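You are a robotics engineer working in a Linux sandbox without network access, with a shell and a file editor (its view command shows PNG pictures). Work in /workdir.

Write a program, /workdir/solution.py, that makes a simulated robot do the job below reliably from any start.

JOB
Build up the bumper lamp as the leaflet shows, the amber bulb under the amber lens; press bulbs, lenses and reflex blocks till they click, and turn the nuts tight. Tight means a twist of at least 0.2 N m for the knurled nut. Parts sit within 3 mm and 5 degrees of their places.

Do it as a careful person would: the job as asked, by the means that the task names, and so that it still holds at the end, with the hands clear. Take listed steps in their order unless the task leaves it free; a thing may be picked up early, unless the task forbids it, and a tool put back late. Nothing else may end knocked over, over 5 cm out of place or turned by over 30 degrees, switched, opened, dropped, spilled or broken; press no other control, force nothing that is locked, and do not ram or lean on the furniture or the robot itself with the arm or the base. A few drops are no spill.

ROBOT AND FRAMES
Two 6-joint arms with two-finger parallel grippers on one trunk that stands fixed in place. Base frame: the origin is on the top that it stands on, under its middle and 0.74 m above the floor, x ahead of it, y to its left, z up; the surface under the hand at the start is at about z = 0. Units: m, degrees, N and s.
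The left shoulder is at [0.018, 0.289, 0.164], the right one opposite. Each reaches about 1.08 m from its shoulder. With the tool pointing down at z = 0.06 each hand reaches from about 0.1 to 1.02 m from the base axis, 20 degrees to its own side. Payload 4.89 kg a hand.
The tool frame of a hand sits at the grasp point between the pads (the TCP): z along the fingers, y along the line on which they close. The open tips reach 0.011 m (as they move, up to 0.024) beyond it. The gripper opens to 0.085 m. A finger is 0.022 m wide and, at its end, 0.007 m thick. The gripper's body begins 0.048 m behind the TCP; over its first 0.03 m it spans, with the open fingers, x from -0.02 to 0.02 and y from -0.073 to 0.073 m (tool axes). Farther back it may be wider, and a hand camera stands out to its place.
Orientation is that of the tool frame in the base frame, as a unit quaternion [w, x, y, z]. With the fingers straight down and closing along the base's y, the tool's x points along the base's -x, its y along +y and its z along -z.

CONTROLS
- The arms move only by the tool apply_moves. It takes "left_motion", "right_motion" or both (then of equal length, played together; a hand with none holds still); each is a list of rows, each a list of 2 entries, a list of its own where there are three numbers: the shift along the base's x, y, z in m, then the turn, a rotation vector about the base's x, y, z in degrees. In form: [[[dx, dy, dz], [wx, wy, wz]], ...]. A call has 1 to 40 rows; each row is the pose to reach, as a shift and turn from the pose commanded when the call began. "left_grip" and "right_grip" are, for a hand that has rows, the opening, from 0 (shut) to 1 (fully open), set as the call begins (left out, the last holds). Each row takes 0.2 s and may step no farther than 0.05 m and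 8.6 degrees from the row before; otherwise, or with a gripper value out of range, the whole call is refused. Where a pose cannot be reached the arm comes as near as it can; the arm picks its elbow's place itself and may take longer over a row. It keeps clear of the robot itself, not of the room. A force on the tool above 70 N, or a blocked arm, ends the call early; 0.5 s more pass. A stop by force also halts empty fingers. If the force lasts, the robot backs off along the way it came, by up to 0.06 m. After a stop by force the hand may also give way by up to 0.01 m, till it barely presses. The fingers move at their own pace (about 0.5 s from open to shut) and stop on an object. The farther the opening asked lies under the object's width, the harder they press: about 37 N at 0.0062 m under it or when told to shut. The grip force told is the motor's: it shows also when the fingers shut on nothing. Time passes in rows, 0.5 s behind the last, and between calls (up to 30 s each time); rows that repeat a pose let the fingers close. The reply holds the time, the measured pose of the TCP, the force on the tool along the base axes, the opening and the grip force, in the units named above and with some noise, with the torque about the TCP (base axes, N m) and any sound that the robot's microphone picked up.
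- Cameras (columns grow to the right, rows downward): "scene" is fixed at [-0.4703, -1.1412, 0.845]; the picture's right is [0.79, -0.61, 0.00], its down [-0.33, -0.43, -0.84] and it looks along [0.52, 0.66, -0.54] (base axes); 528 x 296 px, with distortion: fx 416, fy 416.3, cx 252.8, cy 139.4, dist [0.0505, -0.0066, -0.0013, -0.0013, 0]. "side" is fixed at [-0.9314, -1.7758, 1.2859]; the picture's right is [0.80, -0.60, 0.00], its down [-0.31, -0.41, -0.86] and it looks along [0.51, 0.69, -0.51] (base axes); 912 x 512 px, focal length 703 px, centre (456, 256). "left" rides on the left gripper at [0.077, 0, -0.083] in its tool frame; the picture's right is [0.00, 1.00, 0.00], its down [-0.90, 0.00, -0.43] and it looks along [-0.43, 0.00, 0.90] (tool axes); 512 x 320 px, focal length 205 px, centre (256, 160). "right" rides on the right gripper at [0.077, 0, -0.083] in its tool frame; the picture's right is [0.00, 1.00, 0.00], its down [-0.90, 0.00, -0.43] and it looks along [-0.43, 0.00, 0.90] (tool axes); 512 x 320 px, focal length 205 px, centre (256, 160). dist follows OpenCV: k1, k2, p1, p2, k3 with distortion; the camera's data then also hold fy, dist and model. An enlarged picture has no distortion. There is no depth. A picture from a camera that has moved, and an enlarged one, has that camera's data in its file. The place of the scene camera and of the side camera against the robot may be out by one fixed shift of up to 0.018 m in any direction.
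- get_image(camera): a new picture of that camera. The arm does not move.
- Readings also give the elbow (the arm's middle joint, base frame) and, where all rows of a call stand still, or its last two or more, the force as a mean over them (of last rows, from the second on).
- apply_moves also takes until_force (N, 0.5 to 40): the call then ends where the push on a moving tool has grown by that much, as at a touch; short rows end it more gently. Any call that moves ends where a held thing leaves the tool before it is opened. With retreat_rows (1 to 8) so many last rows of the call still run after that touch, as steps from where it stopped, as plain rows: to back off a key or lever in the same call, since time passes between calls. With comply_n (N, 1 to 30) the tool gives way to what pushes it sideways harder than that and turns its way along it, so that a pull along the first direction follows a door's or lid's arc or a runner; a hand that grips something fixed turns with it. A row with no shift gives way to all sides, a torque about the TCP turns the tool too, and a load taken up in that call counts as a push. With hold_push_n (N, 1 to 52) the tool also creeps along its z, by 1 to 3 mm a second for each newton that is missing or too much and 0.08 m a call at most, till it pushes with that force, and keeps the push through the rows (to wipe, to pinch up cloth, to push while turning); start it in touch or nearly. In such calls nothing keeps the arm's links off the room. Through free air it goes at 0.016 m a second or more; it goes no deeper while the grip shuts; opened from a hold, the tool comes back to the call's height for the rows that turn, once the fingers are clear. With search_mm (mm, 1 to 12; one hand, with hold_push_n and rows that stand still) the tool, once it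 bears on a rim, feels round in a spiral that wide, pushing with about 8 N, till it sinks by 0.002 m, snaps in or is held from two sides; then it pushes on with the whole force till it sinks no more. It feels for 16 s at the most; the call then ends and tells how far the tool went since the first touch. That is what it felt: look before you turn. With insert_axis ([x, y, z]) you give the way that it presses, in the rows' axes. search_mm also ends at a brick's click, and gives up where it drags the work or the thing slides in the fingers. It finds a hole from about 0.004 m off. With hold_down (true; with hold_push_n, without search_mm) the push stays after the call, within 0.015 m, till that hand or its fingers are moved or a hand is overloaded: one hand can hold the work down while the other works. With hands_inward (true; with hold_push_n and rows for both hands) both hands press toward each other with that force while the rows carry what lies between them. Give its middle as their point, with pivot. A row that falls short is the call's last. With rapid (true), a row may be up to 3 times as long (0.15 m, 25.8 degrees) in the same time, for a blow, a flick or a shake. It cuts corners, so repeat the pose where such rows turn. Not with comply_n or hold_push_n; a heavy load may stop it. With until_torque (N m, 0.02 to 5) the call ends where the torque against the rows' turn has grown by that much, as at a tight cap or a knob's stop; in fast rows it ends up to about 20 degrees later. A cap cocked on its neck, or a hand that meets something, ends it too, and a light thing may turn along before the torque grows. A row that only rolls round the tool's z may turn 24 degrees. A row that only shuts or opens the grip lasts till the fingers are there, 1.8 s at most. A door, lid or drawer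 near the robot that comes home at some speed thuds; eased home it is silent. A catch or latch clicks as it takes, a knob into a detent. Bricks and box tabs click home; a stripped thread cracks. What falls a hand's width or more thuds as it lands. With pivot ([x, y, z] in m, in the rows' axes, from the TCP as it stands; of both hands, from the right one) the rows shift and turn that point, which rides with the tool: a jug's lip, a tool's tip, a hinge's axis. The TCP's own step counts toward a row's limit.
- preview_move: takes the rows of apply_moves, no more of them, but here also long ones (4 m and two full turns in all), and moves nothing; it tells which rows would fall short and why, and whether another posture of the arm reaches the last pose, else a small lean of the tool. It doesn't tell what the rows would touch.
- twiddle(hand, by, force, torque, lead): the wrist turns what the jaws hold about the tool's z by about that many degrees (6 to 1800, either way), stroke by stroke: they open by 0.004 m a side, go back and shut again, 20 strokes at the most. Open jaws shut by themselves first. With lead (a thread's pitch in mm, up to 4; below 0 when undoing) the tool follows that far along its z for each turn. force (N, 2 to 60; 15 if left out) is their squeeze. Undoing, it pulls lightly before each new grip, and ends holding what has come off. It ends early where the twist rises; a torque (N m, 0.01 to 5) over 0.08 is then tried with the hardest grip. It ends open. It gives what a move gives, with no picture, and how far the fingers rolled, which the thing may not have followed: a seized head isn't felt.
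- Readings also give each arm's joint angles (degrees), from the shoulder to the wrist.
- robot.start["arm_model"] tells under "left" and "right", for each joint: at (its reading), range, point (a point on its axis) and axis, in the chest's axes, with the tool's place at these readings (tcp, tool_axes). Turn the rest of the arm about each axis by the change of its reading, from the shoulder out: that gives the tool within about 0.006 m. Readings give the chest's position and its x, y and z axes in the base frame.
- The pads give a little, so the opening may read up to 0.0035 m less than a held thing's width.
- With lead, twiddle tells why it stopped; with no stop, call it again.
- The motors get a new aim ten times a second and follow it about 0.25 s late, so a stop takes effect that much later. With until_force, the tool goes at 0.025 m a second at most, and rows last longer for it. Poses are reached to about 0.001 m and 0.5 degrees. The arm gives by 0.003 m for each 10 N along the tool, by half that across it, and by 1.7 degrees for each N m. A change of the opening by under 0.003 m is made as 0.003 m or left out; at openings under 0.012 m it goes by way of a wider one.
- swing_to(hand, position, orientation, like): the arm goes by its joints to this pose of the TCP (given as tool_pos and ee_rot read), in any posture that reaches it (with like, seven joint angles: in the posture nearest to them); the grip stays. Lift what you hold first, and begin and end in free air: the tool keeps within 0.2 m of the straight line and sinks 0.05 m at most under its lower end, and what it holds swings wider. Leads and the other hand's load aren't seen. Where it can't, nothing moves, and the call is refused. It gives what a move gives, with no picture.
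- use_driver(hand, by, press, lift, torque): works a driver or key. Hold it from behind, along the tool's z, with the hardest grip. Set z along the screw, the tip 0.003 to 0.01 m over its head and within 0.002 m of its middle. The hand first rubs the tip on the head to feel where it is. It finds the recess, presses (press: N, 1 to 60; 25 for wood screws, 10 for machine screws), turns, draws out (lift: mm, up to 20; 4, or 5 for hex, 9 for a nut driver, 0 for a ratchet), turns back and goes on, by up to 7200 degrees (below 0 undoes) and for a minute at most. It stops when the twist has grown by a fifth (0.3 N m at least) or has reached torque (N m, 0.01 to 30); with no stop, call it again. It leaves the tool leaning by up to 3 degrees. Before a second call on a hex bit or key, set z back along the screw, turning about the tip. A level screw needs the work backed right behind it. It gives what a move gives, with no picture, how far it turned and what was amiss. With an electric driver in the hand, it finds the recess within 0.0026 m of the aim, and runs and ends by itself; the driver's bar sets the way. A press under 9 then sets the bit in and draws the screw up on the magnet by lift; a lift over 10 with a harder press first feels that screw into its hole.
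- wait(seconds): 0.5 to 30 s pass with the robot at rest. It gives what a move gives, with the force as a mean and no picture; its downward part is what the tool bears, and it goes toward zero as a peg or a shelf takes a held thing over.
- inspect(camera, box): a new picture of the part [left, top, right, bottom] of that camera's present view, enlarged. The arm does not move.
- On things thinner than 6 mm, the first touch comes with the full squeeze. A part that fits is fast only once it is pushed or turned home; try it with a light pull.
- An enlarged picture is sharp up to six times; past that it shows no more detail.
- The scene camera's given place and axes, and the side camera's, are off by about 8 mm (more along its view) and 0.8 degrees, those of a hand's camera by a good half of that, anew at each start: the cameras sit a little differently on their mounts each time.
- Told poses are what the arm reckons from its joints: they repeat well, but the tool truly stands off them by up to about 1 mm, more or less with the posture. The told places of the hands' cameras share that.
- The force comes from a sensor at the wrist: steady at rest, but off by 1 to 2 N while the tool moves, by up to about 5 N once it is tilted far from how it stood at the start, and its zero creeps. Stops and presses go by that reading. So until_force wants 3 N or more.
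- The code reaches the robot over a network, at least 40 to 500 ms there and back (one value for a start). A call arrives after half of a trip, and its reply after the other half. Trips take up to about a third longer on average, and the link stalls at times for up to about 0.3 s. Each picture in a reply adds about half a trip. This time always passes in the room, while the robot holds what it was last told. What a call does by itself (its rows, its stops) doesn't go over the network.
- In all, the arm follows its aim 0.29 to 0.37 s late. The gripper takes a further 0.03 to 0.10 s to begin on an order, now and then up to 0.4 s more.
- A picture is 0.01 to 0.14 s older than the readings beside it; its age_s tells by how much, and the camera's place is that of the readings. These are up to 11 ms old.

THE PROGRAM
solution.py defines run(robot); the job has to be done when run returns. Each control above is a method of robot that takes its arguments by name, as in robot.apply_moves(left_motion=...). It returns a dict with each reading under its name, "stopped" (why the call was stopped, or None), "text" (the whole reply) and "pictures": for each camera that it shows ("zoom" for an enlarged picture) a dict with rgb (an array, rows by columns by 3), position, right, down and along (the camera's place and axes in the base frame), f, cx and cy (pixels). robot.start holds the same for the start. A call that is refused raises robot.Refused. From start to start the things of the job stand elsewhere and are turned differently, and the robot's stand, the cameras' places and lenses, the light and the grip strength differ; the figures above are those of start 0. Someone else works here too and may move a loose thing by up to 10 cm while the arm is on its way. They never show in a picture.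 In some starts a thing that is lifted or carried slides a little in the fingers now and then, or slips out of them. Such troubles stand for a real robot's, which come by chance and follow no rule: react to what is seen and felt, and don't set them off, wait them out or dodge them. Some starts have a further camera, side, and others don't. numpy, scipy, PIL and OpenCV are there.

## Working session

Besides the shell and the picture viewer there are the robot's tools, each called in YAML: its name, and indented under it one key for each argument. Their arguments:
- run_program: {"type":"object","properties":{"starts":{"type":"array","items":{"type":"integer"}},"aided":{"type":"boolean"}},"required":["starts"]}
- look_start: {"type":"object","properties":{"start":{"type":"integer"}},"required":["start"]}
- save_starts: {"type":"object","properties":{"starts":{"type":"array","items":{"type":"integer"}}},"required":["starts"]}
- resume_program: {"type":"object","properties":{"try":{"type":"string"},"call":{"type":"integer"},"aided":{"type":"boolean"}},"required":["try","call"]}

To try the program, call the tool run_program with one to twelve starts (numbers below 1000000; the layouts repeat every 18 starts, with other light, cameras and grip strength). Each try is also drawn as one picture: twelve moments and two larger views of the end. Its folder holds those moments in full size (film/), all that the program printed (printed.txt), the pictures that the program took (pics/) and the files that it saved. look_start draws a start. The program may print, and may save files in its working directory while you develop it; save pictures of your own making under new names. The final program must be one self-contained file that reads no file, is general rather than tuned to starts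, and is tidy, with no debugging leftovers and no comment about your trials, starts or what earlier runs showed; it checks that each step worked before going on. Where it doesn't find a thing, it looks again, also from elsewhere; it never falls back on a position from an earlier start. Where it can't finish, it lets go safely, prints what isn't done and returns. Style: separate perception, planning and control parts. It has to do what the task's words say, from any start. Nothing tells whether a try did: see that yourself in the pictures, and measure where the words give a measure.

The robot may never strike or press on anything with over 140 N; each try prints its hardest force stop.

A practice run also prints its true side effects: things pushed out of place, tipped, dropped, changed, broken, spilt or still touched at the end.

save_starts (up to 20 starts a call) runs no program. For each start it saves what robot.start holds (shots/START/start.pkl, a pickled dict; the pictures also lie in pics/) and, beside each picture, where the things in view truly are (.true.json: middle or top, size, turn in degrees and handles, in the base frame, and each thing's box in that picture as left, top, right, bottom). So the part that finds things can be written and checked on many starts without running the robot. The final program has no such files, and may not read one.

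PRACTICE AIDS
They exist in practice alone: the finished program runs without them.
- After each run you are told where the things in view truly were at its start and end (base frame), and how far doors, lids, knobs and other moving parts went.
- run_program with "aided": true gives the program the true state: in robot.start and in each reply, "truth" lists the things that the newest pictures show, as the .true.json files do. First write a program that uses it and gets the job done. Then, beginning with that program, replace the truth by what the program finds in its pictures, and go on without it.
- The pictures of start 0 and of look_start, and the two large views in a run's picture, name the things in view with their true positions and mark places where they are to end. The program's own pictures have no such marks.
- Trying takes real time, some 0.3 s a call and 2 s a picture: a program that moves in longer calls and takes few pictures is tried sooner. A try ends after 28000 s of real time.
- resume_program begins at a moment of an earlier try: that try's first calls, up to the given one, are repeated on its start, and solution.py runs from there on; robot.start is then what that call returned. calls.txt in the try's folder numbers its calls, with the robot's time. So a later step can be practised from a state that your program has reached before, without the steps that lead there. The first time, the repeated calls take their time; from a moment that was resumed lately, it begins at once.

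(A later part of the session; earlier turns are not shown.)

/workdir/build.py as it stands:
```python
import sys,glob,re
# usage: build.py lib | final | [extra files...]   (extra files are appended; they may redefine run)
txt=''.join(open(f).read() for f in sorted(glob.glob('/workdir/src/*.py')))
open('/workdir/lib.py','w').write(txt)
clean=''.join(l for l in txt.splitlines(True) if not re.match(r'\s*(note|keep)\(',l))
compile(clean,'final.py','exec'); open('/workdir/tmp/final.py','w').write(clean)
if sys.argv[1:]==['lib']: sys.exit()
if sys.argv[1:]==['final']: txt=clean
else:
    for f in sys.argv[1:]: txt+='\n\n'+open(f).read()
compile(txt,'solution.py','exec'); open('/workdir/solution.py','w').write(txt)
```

```bash
cd /workdir && cp -r src src_038 && python3 build.py final && cp solution.py tmp/solution_038_clean.py && cat src/70_scout.py src/65_rig.py src/50_world.py
```

```text
# ======================================================================================
# Control: looking about
# ======================================================================================

SURVEY_POSES = (((0.36, 0.14, 0.34, 0, 30), (0.42, 0.16, 0.34, 0, -3), (0.42, 0.56, 0.34, 0, -3),
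                 (0.36, 0.62, 0.34, 0, 30), (0.22, 0.82, 0.33, 70, 22)),
                ((0.3, -0.05, 0.34, -30, 28), (0.36, 0.36, 0.34, -20, 15), (0.36, 0.76, 0.33, -30, 20),
                 (0.08, 0.8, 0.3, 80, 25)))
ACROSS_POSES = ((0.2, -0.28, 0.34, 0, 10), (0.36, -0.28, 0.34, 30, 20), (0.44, -0.36, 0.34, -120, -30))
HOUSING_VIEWS = ((0, 0), (0, 32), (55, 22), (-55, 22), (90, 35), (-90, 35), (0, -20), (30, 30), (-30, 30),
                 (120, 25), (-120, 25))
ALL_ROUND = [(yaw, pitch) for pitch in (22, 8, 35) for yaw in (0, 35, -35, 70, -70, 110, -110, 150, -150)]
PLAIN_FACE, PATTERNED_FACE = 0.0025, 0.012


def views_unlike(sights):
    """The directions to look from, those first that differ from the earlier lines of sight."""
    def likeness(direction):
        other = turn(Z, direction[0])[:3, :3] @ turn(Y, -direction[1])[:3, :3] @ -Z
        return -min([30] + [angle_between(other, sight) for sight in sights])

    return sorted(ALL_ROUND, key=likeness)


class Scout:
    """Looks about with the hands' cameras and keeps the world up to date."""

    def __init__(self, rig):
        self.rig, self.world = rig, rig.world

    def wide_pictures(self, stations):
        """Wide pictures from those of the (arm, tool pose) stations that can be reached."""
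        pictures = []
        for arm, tool in sorted(stations, key=lambda s: -gap_between(s[0].tool, s[0].waiting_pose)[0]):
            try:
                self.rig.travel(arm, tool, grip=FULL_OPENING)
            except Trouble:
                continue
            pictures.append(self.rig.picture(arm))
        return pictures

    def survey_pictures(self, poses):
        arms = self.rig.seeing_arms
        poses += ACROSS_POSES * (len(arms) == 1)
        return self.wide_pictures([(arm, arm.mirrored(*values)) for arm in arms for values in poses])

    def explore(self):
        """Finds the housing and the leaflet, calibrates the cameras, then finds all the rest."""
        world, pictures = self.world, []
        if not self.rig.seeing_arms:
            raise Trouble("neither hand's camera shows anything")
        for poses in SURVEY_POSES:
            pictures += self.survey_pictures(poses)
            survey = Survey(pictures, world.bench())
            fits = [survey.find(kind, []) for kind in (HOUSING, LEAFLET)]
            if all(fit and fit.score > 0.4 for fit in fits):
                break
        else:
            raise Trouble("the housing or the leaflet was not found")
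        world.housing, leaflet = Thing(HOUSING, fits[0].pose), Thing(LEAFLET, fits[1].pose)
        world.things = [world.housing, leaflet]
        world.unexplored = world.unexplored[1:] + [world.low_stock()]
        for arm in self.rig.seeing_arms[::-1]:
            self.calibrate(arm)
        for picture in pictures:
            picture.pose = picture.told @ self.rig.arm_of(picture).camera_fix
        survey = Survey(pictures, world.bench())
        closer = survey.find(LEAFLET, [world.housing])
        if closer and closer.score > 0.3:
            leaflet.pose = closer.pose
        for kind in (BEZEL,) + PROPS:
            self.add_large(survey, kind)
        self.identify(survey)
        world.unexplored = [] if world.loose(PARTS_BOX) else [world.low_stock()]
        world.first_pictures, world.first_things = pictures, [Thing(thing.kind, thing.pose) for thing in world.things]

    def add_large(self, survey, kind):
        fit = survey.find(kind, self.world.things, [0.004, 0.004, 0.004, 2, 6, 5] if kind is BEZEL else ON_BENCH)
        note(kind.name, fit and (round(fit.score, 2), to_step(fit.pose)))
        if fit and fit.score > 0.3:
            self.world.things.append(Thing(kind, fit.pose))

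    def calibrate(self, arm):
        housing, pictures = self.world.housing, []
        points = carry(housing.pose, rectangle(0.11, 0.045, 0.03))
        for tool in self.rig.viewpoints(arm, points, 0.24, HOUSING_VIEWS, [housing]):
            self.rig.travel(arm, tool)
            pictures.append(self.rig.picture(arm, carry(housing.pose, corners([0.125, 0.055, 0.015], 0.02 * Z))))
            if len(pictures) >= 6:
                fix, at, agreeing = camera_fix(pictures, housing.pose)
                note("calibration", arm.hand, to_step(fix), to_step(at), agreeing)
                keep("calibration", pictures)
                if agreeing >= 5:
                    arm.camera_fix, arm.housing, housing.pose = fix, at, at
                    for picture in pictures:
                        picture.pose = picture.told @ fix
                    self.world.bay_colours = strip_colours(pictures, at)
                    note(self.world.bay_colours)
                    return
        raise Trouble(f"the {arm.hand} camera could not be calibrated")

    def go_and_see(self, points, distance, directions=ALL_ROUND, without=(), arms=None, share=0.85):
        """Takes a camera to where it shows that share of the points. Tells whether it got there."""
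        middle = np.mean(points, axis=0)
        for arm in arms or sorted(self.rig.seeing_arms, key=lambda arm: np.linalg.norm(arm.tool[:2, 3] - middle[:2])):
            for tool in itertools.islice(self.rig.viewpoints(arm, points, distance, directions, without, share), 3):
                try:
                    self.rig.travel(arm, tool, grip=FULL_OPENING)
                    return True
                except Trouble:
                    continue
        return False

    def get_in_sight(self, spot, distance, directions):
        """Takes a camera to where it shows a spot: well if it can, else in part, else from afar."""
        points, flatter = spot + ring(0.012, 0.008, 8), [(yaw, pitch + 15) for yaw, pitch in directions]
        return (self.go_and_see(points, distance, directions)
                or self.go_and_see(points, distance, directions, share=0.45)
                or self.go_and_see(points, 1.4 * distance, flatter, share=0.45))

    def identify(self, survey, centre=None):
        """Looks closely at the survey's spots, or at those round a centre, until no part is missing."""
        world, visited = self.world, []
        if BEZEL in world.missing():
            self.add_large(survey, BEZEL)
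        while set(world.missing()) - {BEZEL}:
            spots = [spot for spot in survey.spots(world.things)
                     if not world.in_stock(spot) and all(np.linalg.norm(spot - other) > 0.015 for other in visited)
                     and (centre is None or np.linalg.norm(spot - centre) < 0.16)][:len(world.missing()) + 4]
            if not spots:
                return
            visited.append(next((spot for spot in spots if self.sees_well(spot)), spots[0]))
            self.examine(visited[-1])

    def sees_well(self, spot):
        arm = self.rig.working
        view = self.rig.view(arm, arm.joints)
        return (arm.sees and angle_between(view.eye - spot, Z) < 42 and arm.opening > FULL_OPENING - 0.005
                and view.shows(spot + ring(0.04, 0.01, 8), self.world.things).mean() > 0.9)

    def examine(self, spot, sought=None):
        """Notes the part that lies at a spot. Where one look leaves doubt, or a kind is sought, it looks again."""
        world, pictures, guesses, best = self.world, [], [], None
        for distance, enough in ((0.32, 0.65), (0.25, 0.52), (0.25, 0.48)):
            directions = views_unlike([spot - picture.eye for picture in pictures])
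            in_view = not pictures and self.sees_well(spot)
            if not in_view and not self.get_in_sight(spot, distance, directions):
                break
            pictures.append(self.rig.picture(self.rig.working, spot + corners([0.048, 0.048, 0.015])))
            find = recognise(pictures[-1], spot, world.small_kinds(), world.things, world.bench())
            note("spot", spot, find and (find.thing.kind.name, find.likeness, find.seen, find.thing.pose))
            keep("spot", pictures[-1:], spot=spot, sought=sought and sought.name, known=[(t.kind.name, t.pose) for t in world.things])
            if find and find.likeness > 0.33:
                guesses.append(find)
            if not guesses and not sought:
                return
            best = find if len(pictures) == 1 else cross_checked(guesses, pictures, world.things, world.bench())
            note("cross", len(pictures), best and (best.thing.kind.name, best.likeness, best.seen, best.thing.pose))
            if best and best.seen > 0.75 and best.likeness > enough:
                return world.add(best.thing)
            if best and (best.likeness > 0.5 or not sought):
                spot = best.thing.at
        if len(pictures) > 1:
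            kind = sought or likeliest(guesses).thing.kind
            best = likeliest([best, recognise_fallen(pictures, spot, kind, world.things, world.bench())])
        note("fallen", best and (best.thing.kind.name, best.likeness, best.seen, best.thing.pose))
        if best and best.likeness > 0.5:
            world.add(best.thing)
        elif guesses:
            world.unclear.append(spot)

    def find_again(self, thing):
        """Looks for a part that is not where it was thought to be: near there first, then everywhere."""
        world, kind = self.world, thing.kind
        world.things.remove(thing)
        centre = on_top(thing.at, world.things) + 0.012 * Z
        if kind is BEZEL:
            self.find_bezel(thing.pose)
        elif self.go_and_see(centre + ring(0.03, 0.02, 8), 0.36):
            self.identify(Survey([self.rig.picture(self.rig.working)], world.bench()), centre)
        self.search_changes(kind, centre)
        self.search_bench(kind)

    def find_bezel(self, last):
        """Looks for the bezel round its last pose and, unless it plainly lies there, all over the bench."""
        fit = self.bezel_near(last)
        if fit.merit < 0.8:
            rough = Survey(self.survey_pictures(SURVEY_POSES[0]), self.world.bench()).find(BEZEL, self.world.things)
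            fit = best_fit([fit, self.bezel_near(rough.pose)]) if rough else fit
        if fit.merit > 0.4:
            self.world.add(Thing(BEZEL, fit.pose))

    def bezel_near(self, at):
        centre, pictures = on_top(at[:3, 3], self.world.things) + 0.012 * Z, []
        for _ in range(3):
            directions = views_unlike([centre - picture.eye for picture in pictures])
            if self.go_and_see(centre + ring(0.06, 0.04, 8), 0.36, directions):
                pictures.append(self.rig.picture(self.rig.working))
        fit = fallen_bezel(pictures, at, self.world.things) if pictures else Fit(at)
        keep("bezel", pictures, last=at, known=[(t.kind.name, t.pose) for t in self.world.things])
        note("fallen bezel", (fit.score, fit.seen, fit.pose))
        return fit

    def search_changes(self, kind, centre):
        """Takes the first wide pictures anew, those nearest to a place first, and looks where they have changed."""
        world, pictures, visited = self.world, [], []
        if kind is BEZEL or kind not in world.missing():
            return
        order = sorted(world.first_pictures, key=lambda p: angle_between(centre - p.eye, p.pose[:3, 2] - Z)
                       + 40 * (1 - p.shows(centre + ring(0.05, 0, 12)).mean()))
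        for group in (order[:3], order[3:]):
            pictures += self.wide_pictures([(self.rig.arm_of(picture), picture.tool) for picture in group])
            earlier = [min(order, key=lambda old: np.dot(gap_between(old.pose, p.pose), [1, 0.01])) for p in pictures]
            spots = Survey(pictures, world.bench()).new_spots(kind, world.things, earlier, world.first_things)
            note("changes", spots)
            keep("change", pictures + earlier, kind=kind.name, centre=centre, known=[(t.kind.name, t.pose) for t in world.things], then=[(t.kind.name, t.pose) for t in world.first_things])
            for spot in spots[:3] + [centre]:
                if not world.in_stock(spot) and all(np.linalg.norm(spot - other) > 0.012 for other in visited):
                    visited.append(spot)
                    self.examine(spot, kind)
                if kind not in world.missing():
                    return

    def search_bench(self, kind):
        pictures = []
        for poses in SURVEY_POSES:
            if kind in self.world.missing():
                pictures += self.survey_pictures(poses)
                self.identify(Survey(pictures, self.world.bench()))

    def find_top(self, thing):
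        """Tells a part's top from its bottom by the pattern on it, and turns its pose to match."""
        ripples = {}
        for end in (1, -1):
            facing = end * thing.pose[:3, 2]
            if facing[2] < -0.5 or ripples.get(1, 0) > PATTERNED_FACE:
                continue
            yaw = np.degrees(np.arctan2(-facing[1], -facing[0]))
            sideways = [(yaw + side, pitch) for side in (0, 25, -25, 45, -45) for pitch in (45, 35)]
            face = face_points(thing, end, 0.008).reshape(-1, 3)
            if self.go_and_see(face, 0.2, ALL_ROUND if facing[2] > 0.5 else sideways, [thing]):
                picture = self.rig.picture(self.rig.working, thing.corners(0.012))
                self.refit(thing, picture)
                ripples[end] = ripple(picture, thing, end)
                note("ripple", thing.kind.name, end, ripples[end])
                keep("end", [picture], kind=thing.kind.name, at=thing.pose, e=end)
        if ripples.get(-1, PLAIN_FACE) > ripples.get(1, PLAIN_FACE):
            thing.pose = thing.pose @ turn(Y, 180)
        thing.top_known = bool(ripples)

    def side_pictures(self, thing, arm):
        """A picture of a lying bulb from its side, if the arm can get one."""
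        heading = np.degrees(np.arctan2(thing.pose[1, 2], thing.pose[0, 2]))
        directions = [(heading + side + off, pitch) for pitch in (48, 35) for off in (0, 25, -25) for side in (90, -90)]
        found = self.go_and_see(thing.skin()[::20], 0.18, directions, [thing], [arm])
        return [self.rig.picture(arm, thing.corners(0.012))] if found else []

    def refit(self, thing, picture, earlier=()):
        """Takes the pose of a loose part from a new picture, and from earlier ones where they agree with it."""
        kind, others = thing.kind, self.world.others(thing)
        fit = settled_fit(kind, thing.pose, [picture], others)
        if fit.merit < 0.65:
            poses = [nudge(thing.pose, np.r_[0, 0, 0, yaw * Z]) for yaw in range(-15, 16, 5)]
            starts = scan_edges(kind.shape, poses, level_grid(0.01, 0.0015), [picture], [picture.open_pixels()], 2)
            fit = best_fit([fit] + [settled_fit(kind, at, [picture], others) for at in starts])
        keep("refit", [picture], kind=thing.kind.name, at=fit.pose, start=thing.pose, known=[(t.kind.name, t.pose) for t in others])
        note("refit", thing.kind.name, fit.score, fit.seen, step_between(thing.pose, fit.pose))
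        if fit.merit < 0.42:
            raise Lost(thing, "is not where it was")
        if earlier:
            joint = settled_fit(kind, fit.pose, [*earlier, picture], others)
            keep("side", earlier, kind=thing.kind.name, at=joint.pose, start=fit.pose, known=[(t.kind.name, t.pose) for t in others])
            note("joint", joint.score, joint.seen, step_between(fit.pose, joint.pose))
            fit = joint if joint.merit > fit.merit - 0.2 else fit
        thing.pose = fit.pose

    def check_seat(self, thing):
        """Makes sure by a picture that a part which was left in its seat stands there."""
        arm = self.rig.working
        home = self.rig.as_seen_by(arm, thing.pose)
        picture = self.rig.picture(arm, thing.corners(0.012))
        others = [other for other in self.world.others(thing) if other.fitted or other.kind is HOUSING]
        shape = NUT_TOP if thing.kind is NUT else thing.kind.shape.in_any_light()
        fit = fit_edges(shape, home, [picture], [0.0015, 0.0015, 0.002, 3, 3, 3], 3 * MM, others)
        keep("seated", [picture], kind=thing.kind.name, at=fit.pose, start=home, known=[(t.kind.name, t.pose) for t in others])
        note("seated", fit.score, fit.seen, step_between(home, fit.pose))
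        far, angle = gap_between(home, fit.pose)
        if fit.score < 0.4 or far > 0.007 or angle > 8:
            raise Lost(thing, "does not stand in its seat")

    def look_over(self):
        """Makes sure from above that the outer parts of the finished lamp still stand in their seats."""
        lamp = [self.world.housing] + [thing for thing in self.world.things if thing.fitted]
        outer = [thing for thing in lamp if thing.kind not in (HOUSING, REFLECTOR, *BULBS)]
        directions = [(yaw, pitch) for pitch in (0, 12, 25) for yaw in (0, 25, -25, 60, -60)]
        if self.go_and_see(np.array([thing.at for thing in outer]), 0.28, directions, lamp):
            for thing in outer:
                self.check_seat(thing)


def viewpoint(point, distance, yaw, pitch):
    """The tool pose whose camera sees a point from that far, looking along yaw and pitch from straight down."""
    tool = tool_at([0, 0, 0], yaw, 17.5 - pitch)
    camera = tool @ CAMERA_MOUNT @ turn(X, 8)
    return shift(point - distance * camera[:3, 2] - camera[:3, 3]) @ tool


class Rig:
    """Both arms and the ways to move and look with them. One arm works while the other waits aside."""

    def __init__(self, robot, world):
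        self.robot, self.world, self.readings = robot, world, dict(robot.start, sounds="")
        self.arms = [Arm(robot, hand, self.readings) for hand in HANDS]
        self.seeing_arms = [arm for arm in self.arms if arm.sees]
        self.working = None

    def other(self, arm):
        return self.arms[1 - self.arms.index(arm)]

    def arm_of(self, picture):
        return self.arms[HANDS.index(picture.hand)]

    def clicks(self):
        """How many parts have been heard to snap in, less those heard to pop out."""
        return self.readings["sounds"].count("snap") - self.readings["sounds"].count("pop")

    def as_seen_by(self, arm, at):
        """A pose at the housing, allowing for how that arm stands off its readings there."""
        return arm.housing @ inverse(self.world.housing.pose) @ at

    def space(self, arm, without=(), planned=True):
        """The arm's free space: with the other arm where it is, or where it is planned to wait."""
        other = self.other(arm)
        joints = WAITING_JOINTS if planned else other.joints
        bumps = [(shift(*at[:2], 0), np.array([0.03, 0.03, at[2] + 0.02])) for at in arm.bumps]
        return Space(arm.chain, other.chain, joints, self.world.boxes(without) + bumps, arm.barred)

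    def drive(self, arm, target, grip=None, load=np.zeros((0, 4)), without=(), onward=()):
        """Takes the tool to a pose by a free way. Near the robot itself, that and the onward poses are previewed."""
        balls = np.r_[hand_balls(arm.opening), hand_balls(arm.opening if grip is None else grip), load]
        space, goal = self.space(arm, without, False), arm.chain.joints(target)[0]
        way = None if np.isnan(goal[0]) else space.route(arm.joints, goal, balls, arm.trail)
        poses = way and arm.along(way)
        close = space.room([target, *onward], balls)[1].min() < 0.007
        if way is None or (close and not arm.in_reach(poses + list(onward))):
            raise NoWay(f"no free way for the {arm.hand} arm")
        arm.follow(poses, grip)
        arm.trail += way

    def stand_aside(self, arm):
        try:
            if gap_between(arm.tool, arm.waiting_pose)[0] > 0.01:
                self.drive(arm, arm.waiting_pose)
        except NoWay:
            raise Trouble(f"the {arm.hand} arm is hemmed in") from None

    def travel(self, arm, target, **options):
        self.stand_aside(self.other(arm))
        self.working = arm
        self.drive(arm, target, **options)

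    def rods(self, arm, joints, other_joints):
        other = self.other(arm)
        groups = [[part[0] if part.ndim == 3 else part for part in a.chain.rods(q)]
                  for a, q in ((arm, joints), (other, other_joints))]
        return [np.concatenate(part) for part in zip(*groups, hand_rods(other.chain.tool(other_joints)[0]), MAST_RODS)]

    def view(self, arm, joints):
        """What the arm's camera would see from a posture."""
        tool, rods = arm.chain.tool(joints)[0], self.rods(arm, joints, WAITING_JOINTS)
        return View(tool @ CAMERA_MOUNT @ arm.camera_fix, arm.focal, tool, FULL_OPENING, rods)

    def viewpoints(self, arm, points, distance, directions, without=(), share=0.85):
        """Those poses for (yaw, pitch) directions that the arm can take and that show that share of the points."""
        tools = [viewpoint(np.mean(points, axis=0), distance, *direction) for direction in directions]
        things, robot = self.space(arm).room(tools, hand_balls(FULL_OPENING))
        others = self.world.others(*without)
        for tool, fine in zip(tools, (things > 0.015) & (robot > 0.005)):
            if fine and self.view(arm, arm.chain.joints(tool)[0]).shows(points, others).mean() > share:
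                yield tool

    def picture(self, arm, around=None):
        """A picture from the arm's camera; enlarged to the points, if any are given."""
        if around is None:
            data = self.robot.get_image(camera=arm.hand)["pictures"][arm.hand]
        else:
            view = View(arm.tool @ CAMERA_MOUNT @ arm.camera_fix, arm.focal, arm.tool, arm.opening, None)
            pixels = view.project(around).clip(0, WIDE_SIZE)
            low, high = pixels.min(axis=0), pixels.max(axis=0)
            size = WIDE_SIZE * np.clip(np.max((high - low) / WIDE_SIZE), 1 / 6, 0.99)
            low = np.clip((low + high - size) / 2, 0, WIDE_SIZE - size)
            box = np.r_[low, low + size].round().astype(int).tolist()
            data = self.robot.inspect(camera=arm.hand, box=box)["pictures"]["zoom"]
        rods = self.rods(arm, arm.joints, self.other(arm).joints)
        return Picture(data, arm.camera_fix, arm.hand, arm.tool, arm.opening, rods)


# ======================================================================================
# Planning: what is known of the work station
# ======================================================================================

class World:
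    """What is known of the work station."""

    def __init__(self):
        self.things = []
        self.housing, self.bay_colours = None, []
        self.unclear = []  # places where something seems to lie that was not recognised
        self.first_pictures, self.first_things = [], []  # how it all looked and lay before the work began
        self.unexplored = [(shift(0.62, 0, 0.135), np.array([0.24, 1.2, 0.135])),
                           (shift(0.3, 0, 0), np.array([0.5, 1.2, 0.06]))]

    def bench(self):
        """The bench top as a box; the housing is bolted to its middle."""
        if self.housing is None:
            return shift(0.3, 0, 0), np.array([0.32, 0.55, 0.1])
        return self.housing.pose @ shift(0, -0.075, 0), np.array([0.79, 0.385, 0.1])

    def over_housing(self):
        return self.housing.pose, np.array([0.19, 0.05, 0.15])

    def walls(self):
        """The wall behind the bench and the tall stock along it."""
        wall = shift(0.66, 0, 0) @ turn(Z, 90) if self.housing is None else self.housing.pose @ shift(0, -0.46, 0)
        return [(wall @ shift(0, -0.1, 0), np.array([1.2, 0.1, 0.62])), (wall, np.array([1.2, 0.082, 0.21]))]

    def low_stock(self):
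        """The strip along the wall in which the parts box stands."""
        return self.housing.pose @ shift(0, -0.4, 0), np.array([1.2, 0.085, 0.11])

    def in_stock(self, point):
        strips = self.walls() + [self.low_stock()] * (not self.loose(PARTS_BOX))
        return min(box_distance(point, box) for box in strips) < 0.01

    def boxes(self, without=()):
        """Everything to keep clear of."""
        return self.walls() + self.unexplored + [box for thing in self.others(*without) for box in thing.boxes()]

    def others(self, *things):
        return [thing for thing in self.things if thing not in things]

    def loose(self, kind):
        return [thing for thing in self.things if thing.kind is kind and not thing.fitted]

    def small_kinds(self):
        """The kinds of small parts that may still lie about."""
        return [kind for kind in KIT if kind is not BEZEL and (self.loose(kind) or kind in self.missing())]

    def add(self, thing):
        """Notes a part that was found. If it is one too many of its kind, the least sure of them is given up;
        but where all are fairly sure, one that lay near there has moved."""
        alike = self.loose(thing.kind)
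        too_many = thing.kind not in self.missing()
        self.things.append(thing)
        if too_many:
            weakest = min(alike + [thing], key=lambda one: one.likeness)
            nearest = min(alike, key=lambda old: np.linalg.norm(old.at - thing.at))
            moved = weakest.likeness > 0.6 and np.linalg.norm(nearest.at - thing.at) < 0.16
            self.things.remove(nearest if moved else weakest)

    def missing(self):
        return [kind for kind, count in KIT.items() if sum(thing.kind is kind for thing in self.things) < count]
```

```bash
cd /workdir && cat src/00_head.py src/10_shape.py
```

```text
"""Builds up the bumper lamp: reflectors, bulbs, lenses, reflex blocks, bezel and nuts.

The hands' cameras are calibrated on the housing, and each part is found by fitting the edges of
its model to their pictures. A part that lies wrongly for its seat is set down and taken anew. It
is measured between the pads, lowered by feel, and then pressed till it clicks or turned till tight.
A part that is not where it was thought to be is looked for.

The file runs from geometry and models through perception, planning and control to the job itself.
Lengths are in metres, angles in degrees, poses are 4 x 4 matrices.
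"""
import copy
import dataclasses
import functools
import itertools
from dataclasses import dataclass, field

import cv2
import numpy as np
from scipy import ndimage
from scipy.optimize import least_squares
from scipy.spatial import ConvexHull
from scipy.spatial.transform import Rotation

MM = 0.001
HANDS = ("left", "right")
X, Y, Z = np.eye(3)


class Trouble(Exception):
    """A step did not work out; the text says what was seen or felt."""


class NoWay(Trouble):
    """A move was given up before it began."""


class Stuck(Trouble):
    """A part would not go into its seat from the grasp in which it is held."""


class Lost(Trouble):
    """A part has to be looked for."""

    def __init__(self, thing, text):
        super().__init__(f"the {thing.kind.name} {text}")
        self.thing = thing


# ======================================================================================
# Geometry
# ======================================================================================

def pose(rot=None, at=(0, 0, 0)):
    out = np.eye(4)
    if rot is not None:
        out[:3, :3] = rot
    out[:3, 3] = at
    return out


def shift(*vector):
    return pose(at=np.ravel(vector))


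def turn(axis, degrees):
    return pose(Rotation.from_rotvec(np.asarray(axis, float) * degrees, degrees=True).as_matrix())


def raised(p, height):
    return shift(0, 0, height) @ p


def inverse(p):
    return pose(p[:3, :3].T, -p[:3, :3].T @ p[:3, 3])


def carry(p, points):
    """Points given in the frame p, expressed in its parent frame."""
    return np.asarray(points) @ p[:3, :3].T + p[:3, 3]


def unit(v):
    return v / np.maximum(np.linalg.norm(v, axis=-1, keepdims=True), 1e-12)


def rotvec(rot):
    return Rotation.from_matrix(rot).as_rotvec(degrees=True)


def from_step(step):
    """The pose of a step: three shifts, then a rotation vector."""
    return pose(Rotation.from_rotvec(step[3:], degrees=True).as_matrix(), step[:3])


def nudge(p, step):
    """The pose p shifted along, and turned on the spot about, its parent's axes."""
    return pose(from_step(step)[:3, :3] @ p[:3, :3], p[:3, 3] + step[:3])


def step_between(a, b):
    """The step by which nudge takes a to b."""
    return np.r_[b[:3, 3] - a[:3, 3], rotvec(b[:3, :3] @ a[:3, :3].T)]


def gap_between(a, b):
    """How far apart two poses are: (metres, degrees)."""
    step = step_between(a, b)
    return np.linalg.norm(step[:3]), np.linalg.norm(step[3:])


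def line_of_poses(a, b, stride, swing):
    """Evenly spaced poses from a (left out) to b."""
    far, angle = gap_between(a, b)
    count = max(1, int(np.ceil(max(far / stride, angle / swing))))
    step = step_between(a, b)
    return [nudge(a, step * k / count) for k in range(1, count + 1)]


def angle_between(u, v):
    return np.degrees(np.arccos(np.clip(unit(u) @ unit(v), -1, 1)))


def corners(half, centre=(0, 0, 0)):
    return np.array(list(itertools.product((-1, 1), repeat=3))) * np.asarray(half) + centre


def ring(radius, z, count=32):
    a = np.arange(count) * 2 * np.pi / count
    return np.c_[radius * np.cos(a), radius * np.sin(a), np.full(count, z)]


def rectangle(half_x, half_y, z, centre=(0, 0)):
    return np.array([[centre[0] + i * half_x, centre[1] + j * half_y, z]
                     for i, j in ((1, 1), (-1, 1), (-1, -1), (1, -1))], float)


def rounded(half_x, half_y, radius, z):
    arc = ring(radius, z, 16) @ turn(Z, 11.25)[:3, :3].T
    radius *= np.cos(np.radians(11.25))
    return arc + np.sign(arc) * [half_x - radius, half_y - radius, 0]


def level_grid(reach, stride):
    """Level shifts within a circle, nearest first."""
    steps = np.arange(-round(reach / stride), round(reach / stride) + 1) * stride
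    grid = np.array([[x, y, 0] for x in steps for y in steps if np.hypot(x, y) <= reach + stride / 2])
    return grid[np.argsort(np.linalg.norm(grid, axis=1), kind="stable")]


def ball_grid(reach, stride):
    """Shifts within a ball, nearest first."""
    level = level_grid(reach, stride)
    grid = np.concatenate([level + z * Z for z in np.unique(level[:, 0])])
    far = np.linalg.norm(grid, axis=1)
    return grid[np.argsort(far, kind="stable")][:np.sum(far <= reach + stride / 4)]


def rod_distance(points, starts, ends, radii):
    """Distances (..., point, rod) from points (..., point, 3) to rods (..., rod, 3)."""
    along = (ends - starts)[..., None, :, :]
    offset = points[..., :, None, :] - starts[..., None, :, :]
    t = np.clip(np.sum(offset * along, -1) / np.sum(along * along, -1), 0, 1)
    return np.linalg.norm(offset - t[..., None] * along, axis=-1) - radii


def box_distance(points, box):
    """Signed distances from points to a box given as (pose, half sizes)."""
    beyond = np.abs((points - box[0][:3, 3]) @ box[0][:3, :3]) - box[1]
    return np.linalg.norm(np.maximum(beyond, 0), axis=-1) + np.minimum(beyond.max(axis=-1), 0)


def behind_solids(points, eye, solids, slack):
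    """Which points are hidden from the eye by convex solids that are shrunk by slack."""
    hidden = np.zeros(len(points), bool)
    for planes in solids:
        slope = (eye - points) @ planes[:, :3].T
        slope[np.abs(slope) < 1e-12] = 1e-12
        cross = -(points @ planes[:, :3].T + planes[:, 3] + slack) / slope
        enter = np.where(slope < 0, cross, 0).max(axis=1).clip(0)
        leave = np.where(slope > 0, cross, 1).min(axis=1).clip(None, 1)
        hidden |= enter < leave
    return hidden


DOWN = pose(np.diag([-1.0, 1.0, -1.0]))


def tool_at(at, yaw=0.0, lean=0.0):
    """A tool pose: fingers down, the wrist leaning away from the camera's side by lean."""
    return shift(at) @ turn(Z, yaw) @ turn(Y, lean) @ DOWN


# ======================================================================================
# Models of the things (sizes in this part are in millimetres)
# ======================================================================================

ANY, LIGHT, DARK = np.zeros(3), np.full(3, 1 / 3), np.full(3, -1 / 3)
REDDISH, YELLOWISH, BLUISH = np.array([1, -0.5, -0.5]), np.array([0.3, 0.7, -1]), np.array([-1, 0.2, 0.8])
WARM, BRASSY = np.array([0.9, 0.2, -0.3]), np.array([0, 1.5, -1.5])


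class Shape:
    """The edges by which a thing is seen. An edge's tone tells how its inner side differs in colour."""

    def __init__(self, middle=0.0):
        self.origin = middle * Z
        self.edges = np.zeros((0, 6, 3))  # start, end, the two faces' normals, inward, tone
        self.creases = np.zeros(0, bool)
        self.solids = []

    def _add(self, start, end, first, second, inward, tone, creases):
        columns = (start - self.origin) * MM, (end - self.origin) * MM, first, second, inward, tone
        self.edges = np.r_[self.edges, np.stack(np.broadcast_arrays(*columns), axis=1)]
        self.creases = np.r_[self.creases, np.full(len(start), creases)]
        return self

    def solid(self, points):
        """A convex piece that hides what lies behind it."""
        self.solids.append(np.unique(ConvexHull((points - self.origin) * MM).equations.round(7), axis=0))
        return self

    def outline(self, points, tone):
        """The outline of a convex piece, from whichever side it is seen."""
        hull = ConvexHull(points)
        face, corner = np.nonzero(hull.neighbors > np.arange(len(hull.simplices))[:, None])
        first, second = hull.equations[face, :3], hull.equations[hull.neighbors[face, corner], :3]
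        bent = np.sum(first * second, axis=1) < 0.99999
        start, end = (points[hull.simplices[face, (corner + k) % 3]][bent] for k in (1, 2))
        return self._add(start, end, first[bent], second[bent], -unit(first + second)[bent], tone, False)

    def body(self, points, tone):
        return self.outline(points, tone).solid(points)

    def window(self, points, facing, tone):
        """The rim of an opening that one looks through."""
        following = np.roll(points, -1, axis=0)
        walls = unit(np.cross(Z, following - points))
        return self._add(points, following, facing, walls, -unit(facing + walls), tone, False)

    def lines(self, start, end, facing):
        return self._add(start, end, facing, facing, unit(np.cross(facing, end - start)), ANY, True)

    def loop(self, points, facing, tone=ANY):
        """A flat closed line that shows from the side it is facing."""
        following = np.roll(points, -1, axis=0)
        inward = unit(np.cross(facing, following - points))
        inward *= np.sign(np.sum(inward * (points.mean(axis=0) - points)))
        return self._add(points, following, facing, facing, inward, tone, True)

    def in_any_light(self):
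        """The same shape for when its pale parts may be shaded, and so darker than what is behind them."""
        shape = copy.deepcopy(self)
        shape.edges[shape.edges[:, 5].sum(axis=1) > 0.5, 5] = ANY
        return shape


def block_of(half_x, half_y, low, high, centre=(0, 0)):
    return np.r_[rectangle(half_x, half_y, low, centre), rectangle(half_x, half_y, high, centre)]


def box_of(points):
    low, high = points.min(axis=0) * MM, points.max(axis=0) * MM
    return shift((low + high) / 2), (high - low) / 2


@dataclass(eq=False)
class Kind:
    """A sort of thing: how it looks, the boxes that it fills and the ways in which it can lie."""
    name: str
    colour: str
    shape: Shape
    boxes: list
    rests: list = field(default_factory=lambda: [np.eye(4)])
    yaws: range = range(0, 180, 10)
    pattern: float = 0.0  # the pitch of the pattern by which its top is told from its bottom

    @property
    def half(self):
        return np.max([np.abs(carry(at, corners(half))).max(axis=0) for at, half in self.boxes], axis=0)


@dataclass(eq=False)
class Thing:
    kind: Kind
    pose: np.ndarray
    fitted: bool = False
    top_known: bool = False
    likeness: float = 1.0  # how well the pictures in which it was found bear out its model

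    @property
    def at(self):
        return self.pose[:3, 3]

    @property
    def in_doubt(self):
        """Whether it is still open which end is the top."""
        return bool(self.kind.pattern) and not self.top_known

    def boxes(self):
        return [(self.pose @ at, half) for at, half in self.kind.boxes]

    def corners(self, margin=0.0):
        return np.concatenate([carry(at, corners(half + margin)) for at, half in self.boxes()])

    def skin(self):
        """Points all along the thing's edges."""
        start, end = self.kind.shape.edges[:, 0], self.kind.shape.edges[:, 1]
        return carry(self.pose, np.linspace(start, end, 6, endpoint=False).reshape(-1, 3))


def boxy_part(name, colour, shape, size, pattern=0.0):
    """A part whose origin is its middle and that can lie on any face; the first rest is upright."""
    half = np.array(size) * MM / 2
    rests = [shift(half[2] * Z), shift(half[1] * Z) @ turn(X, 90), shift(half[0] * Z) @ turn(Y, 90)]
    return Kind(name, colour, shape, [(np.eye(4), half)], rests, pattern=pattern * MM)


def reflector_model():
    shape = Shape(10.25).outline(np.r_[block_of(25.8, 17.5, 0, 19.1), rectangle(24.7, 16.4, 20.5)], ANY)
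    rings = [rectangle(25.8, 17.5, 0), rectangle(25.8, 17.5, 19.1), rectangle(24.7, 16.4, 20.5),
             rectangle(23.35, 14.9, 20.5), rectangle(11.5, 7.05, 7.4), rectangle(11.5, 7.05, 0)]
    for k in range(4):
        shape.solid(np.concatenate([points[[k - 1, k]] for points in rings]))
    shape.loop(rings[3], Z).lines(rings[3], rings[4], Z).loop(rings[4], Z).loop(rings[5], -Z, DARK)
    kind = boxy_part("reflector", "grey", shape, (51.6, 35, 20.5))
    kind.rests.append(kind.rests[0] @ turn(X, 180))
    return kind


def bulb_shape(tone=None):
    """The black wedge base and the glass; without a tone, the glass only hides what is behind it."""
    profile = ((5.5, 14), (8.9, 18), (9.95, 22), (9.95, 35), (8.1, 39.1), (5.3, 41.1), (1, 42))
    glass = np.concatenate([ring(radius, z, 20) for radius, z in profile])
    shape = Shape(21).body(np.r_[rectangle(6.8, 1.8, 0), block_of(8, 3, 1.2, 13.9)], DARK).solid(glass)
    return shape if tone is None else shape.outline(glass, tone)


def bulb_model(name, colour, tone):
    rests = [shift(0.01 * Z) @ turn(Y, 90) @ turn(Z, roll) for roll in (0, -45, 45, 90)]
    boxes = [box_of(block_of(10, 10, -7, 21)), box_of(block_of(8, 3, -21, -7))]
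    return Kind(name, colour, bulb_shape(tone), boxes, rests, range(0, 360, 12))


def lens_model(colour, tone):
    points = np.r_[rounded(27.9, 19.3, 2.1, 0.9), rounded(29.7, 21.1, 3.9, 3.5), rounded(29.7, 21.1, 3.9, 50.5),
                   rounded(28, 19.4, 2.4, 52.6), rectangle(24.5, 17, 53.7)]
    return boxy_part(colour + " lens", colour, Shape(26.75).body(points, tone), (60, 43.2, 53.5), 3.9)


def reflex_block_model():
    points = np.r_[block_of(10.95, 21.45, 0.3, 23.9), rectangle(8.85, 19.35, 26)]
    return boxy_part("reflex block", "red", Shape(13).body(points, REDDISH), (22, 43.2, 26), 3.0)


def nut_model():
    points = np.r_[ring(12.1, 0), ring(12.9, 0.8), ring(12.9, 14.2), ring(12.1, 15)]
    return Kind("nut", "brass", Shape(7.5).body(points, BRASSY), [box_of(block_of(13, 13, -7.5, 7.5))],
                [shift(0.0075 * Z)], range(1))


def bezel_model():
    shape = Shape(5.75).outline(np.r_[rounded(167.8, 28.9, 6, 0.2), rounded(167.8, 28.9, 6, 11.3)], DARK)
    pieces = []
    for side, z in ((-1, 0.2), (1, 11.3)):
        shape.window(rectangle(121.8, 22.55, z), side * Z, DARK)
        shape.loop(ring(4, 11.3, 12) + 150 * side * X, Z, DARK)
        pieces += [block_of(165, 3.15, 0.2, 11.3, (0, 25.75 * side)), block_of(23, 27, 0.2, 11.3, (144.8 * side, 0))]
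    for piece in pieces:
        shape.solid(piece)
    boxes = [box_of(piece - shape.origin) for piece in pieces]
    return Kind("bezel", "black", shape, boxes, [shift(0.015 * Z)], range(0, 180, 3))


def mirroring(bezel_shape):
    """The bezel for when its window's long walls mirror the bench, so that their top edges show instead."""
    shape, window = copy.deepcopy(bezel_shape), rectangle(121.8, 22.55, 11.3)
    other = np.any(np.abs(shape.edges[:, 3, 1:2]) < 0.999, axis=1) | (np.abs(shape.edges[:, 0, 1]) > 0.025)
    shape.edges, shape.creases = shape.edges[other], shape.creases[other]
    return shape.lines(window[::2], window[1::2], Z)


BAYS, END_BAYS, STUDS = (-64, 0, 64), (-109, 109), (-150, 150)
FLOOR, RIM, SOCKET_TOP, STUD_TOP, STRIP_PLACE = 24, 30.2, 37.5, 55, (37.5, 11.1)


def housing_model():
    shape = Shape().body(block_of(168, 28.9, 11.1, RIM), DARK).loop(rectangle(121.7, 23.05, RIM), Z)
    shape.loop(rectangle(189.7, 50.45, 11.1, (0, 6.5)), Z).solid(block_of(189.7, 50.45, 0, 11, (0, 6.5)))
    pieces = [block_of(190, 51, 0, 11, (0, 6.5)), block_of(168, 29, 0, RIM), block_of(187, 19, 0, 25)]
    for x in BAYS:
        shape.loop(rectangle(11.1, 6.7, SOCKET_TOP, (x, 0)), Z, LIGHT)
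        shape.loop(rectangle(8.3, 3.3, SOCKET_TOP - 0.2, (x, 0)), Z, DARK)
        shape.loop(rectangle(26.1, 4.6, STRIP_PLACE[1], (x, STRIP_PLACE[0])), Z, X)
        pieces.append(block_of(11.5, 7, FLOOR, SOCKET_TOP + 0.5, (x, 0)))
    for x in STUDS:
        shape.body(np.r_[ring(2.9, RIM, 12), ring(2.9, STUD_TOP, 12)] + x * X, LIGHT)
        pieces.append(block_of(3, 3, RIM, STUD_TOP, (x, 0)))
    return Kind("housing", "dark", shape, [box_of(piece) for piece in pieces], yaws=range(0, 360, 3))


def leaflet_model():
    face = np.array([[210, -96.5, 0], [210, 57, 265], [-210, 57, 265], [-210, -96.5, 0]])
    slope = np.degrees(np.arctan2(153.5, 265))
    shape = Shape().loop(face, turn(X, -slope)[:3, :3] @ -Y, WARM).solid(np.r_[face, rectangle(210, 96.5, 0)])
    slab = shift(face.mean(axis=0) * MM) @ turn(X, -slope) @ shift(0.03 * Y), np.array([213, 33, 153]) * MM
    return Kind("leaflet", "white", shape, [slab, box_of(block_of(213, 25, 0, 268, (0, 75)))])


def prop_model(name, colour, tone, pieces):
    shape = Shape()
    for piece in pieces:
        shape.body(piece, tone)
    return Kind(name, colour, shape, [box_of(piece) for piece in pieces], yaws=range(0, 180, 5))


REFLECTOR, BLOCK, NUT = reflector_model(), reflex_block_model(), nut_model()
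BEZEL, HOUSING, LEAFLET = bezel_model(), housing_model(), leaflet_model()
BULBS = CLEAR_BULB, AMBER_BULB = bulb_model("clear bulb", "white", LIGHT), bulb_model("amber bulb", "amber", WARM)
WEDGE, MIRRORING_BEZEL = bulb_shape(), mirroring(BEZEL.shape)
NUT_TOP = Shape(7.5).loop(ring(12.7, 15), Z, BRASSY)  # all that shows of a nut whose side mirrors the bezel
LENSES = {colour: lens_model(colour, tone)
          for colour, tone in (("white", LIGHT), ("red", REDDISH), ("amber", YELLOWISH))}
KIT = {REFLECTOR: 3, CLEAR_BULB: 2, AMBER_BULB: 1, **dict.fromkeys(LENSES.values(), 1), BLOCK: 2, BEZEL: 1, NUT: 2}
PARTS_BOX = prop_model("parts box", "brown", YELLOWISH, [block_of(110, 60, 0, 100)])
PROPS = (PARTS_BOX,
         prop_model("bulb stand", "blue", BLUISH, [block_of(74.5, 24, 0, 4)]
                    + [block_of(12.5, 8, 4, 16, (x, 0)) for x in (-50, 0, 50)]),
         prop_model("bezel rest", "brown", YELLOWISH, [block_of(101, 9, 0, 2)]
                    + [block_of(6.5, 37.5, 0, 12, (x, 0)) for x in (-101, 101)]))


@dataclass
class Fitting:
    """How a part goes in. Heights are those of its middle: at home, and from there up."""
    height: float
    hover: float
    entry: float
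    push: float
    slack: float  # so far short of where the hand takes it, the part is in its seat all the same
    clicks: bool = False
    let_go: tuple = (0,)


FITTINGS = {REFLECTOR: Fitting(34.3, 30, 17, 8, 3),
            **dict.fromkeys(BULBS, Fitting(49, 28, 13, 10, 1.6, True, (1.5, 3, 4.5))),
            **dict.fromkeys(LENSES.values(), Fitting(50.75, 64, 10, 10, 4.2, True)),
            BLOCK: Fitting(37, 64, 10, 10, 4.2, True),
            BEZEL: Fitting(36, 58, 28, 10, 3),
            NUT: Fitting(49.3, 30, 18, 5, 3, False, (7,))}
```

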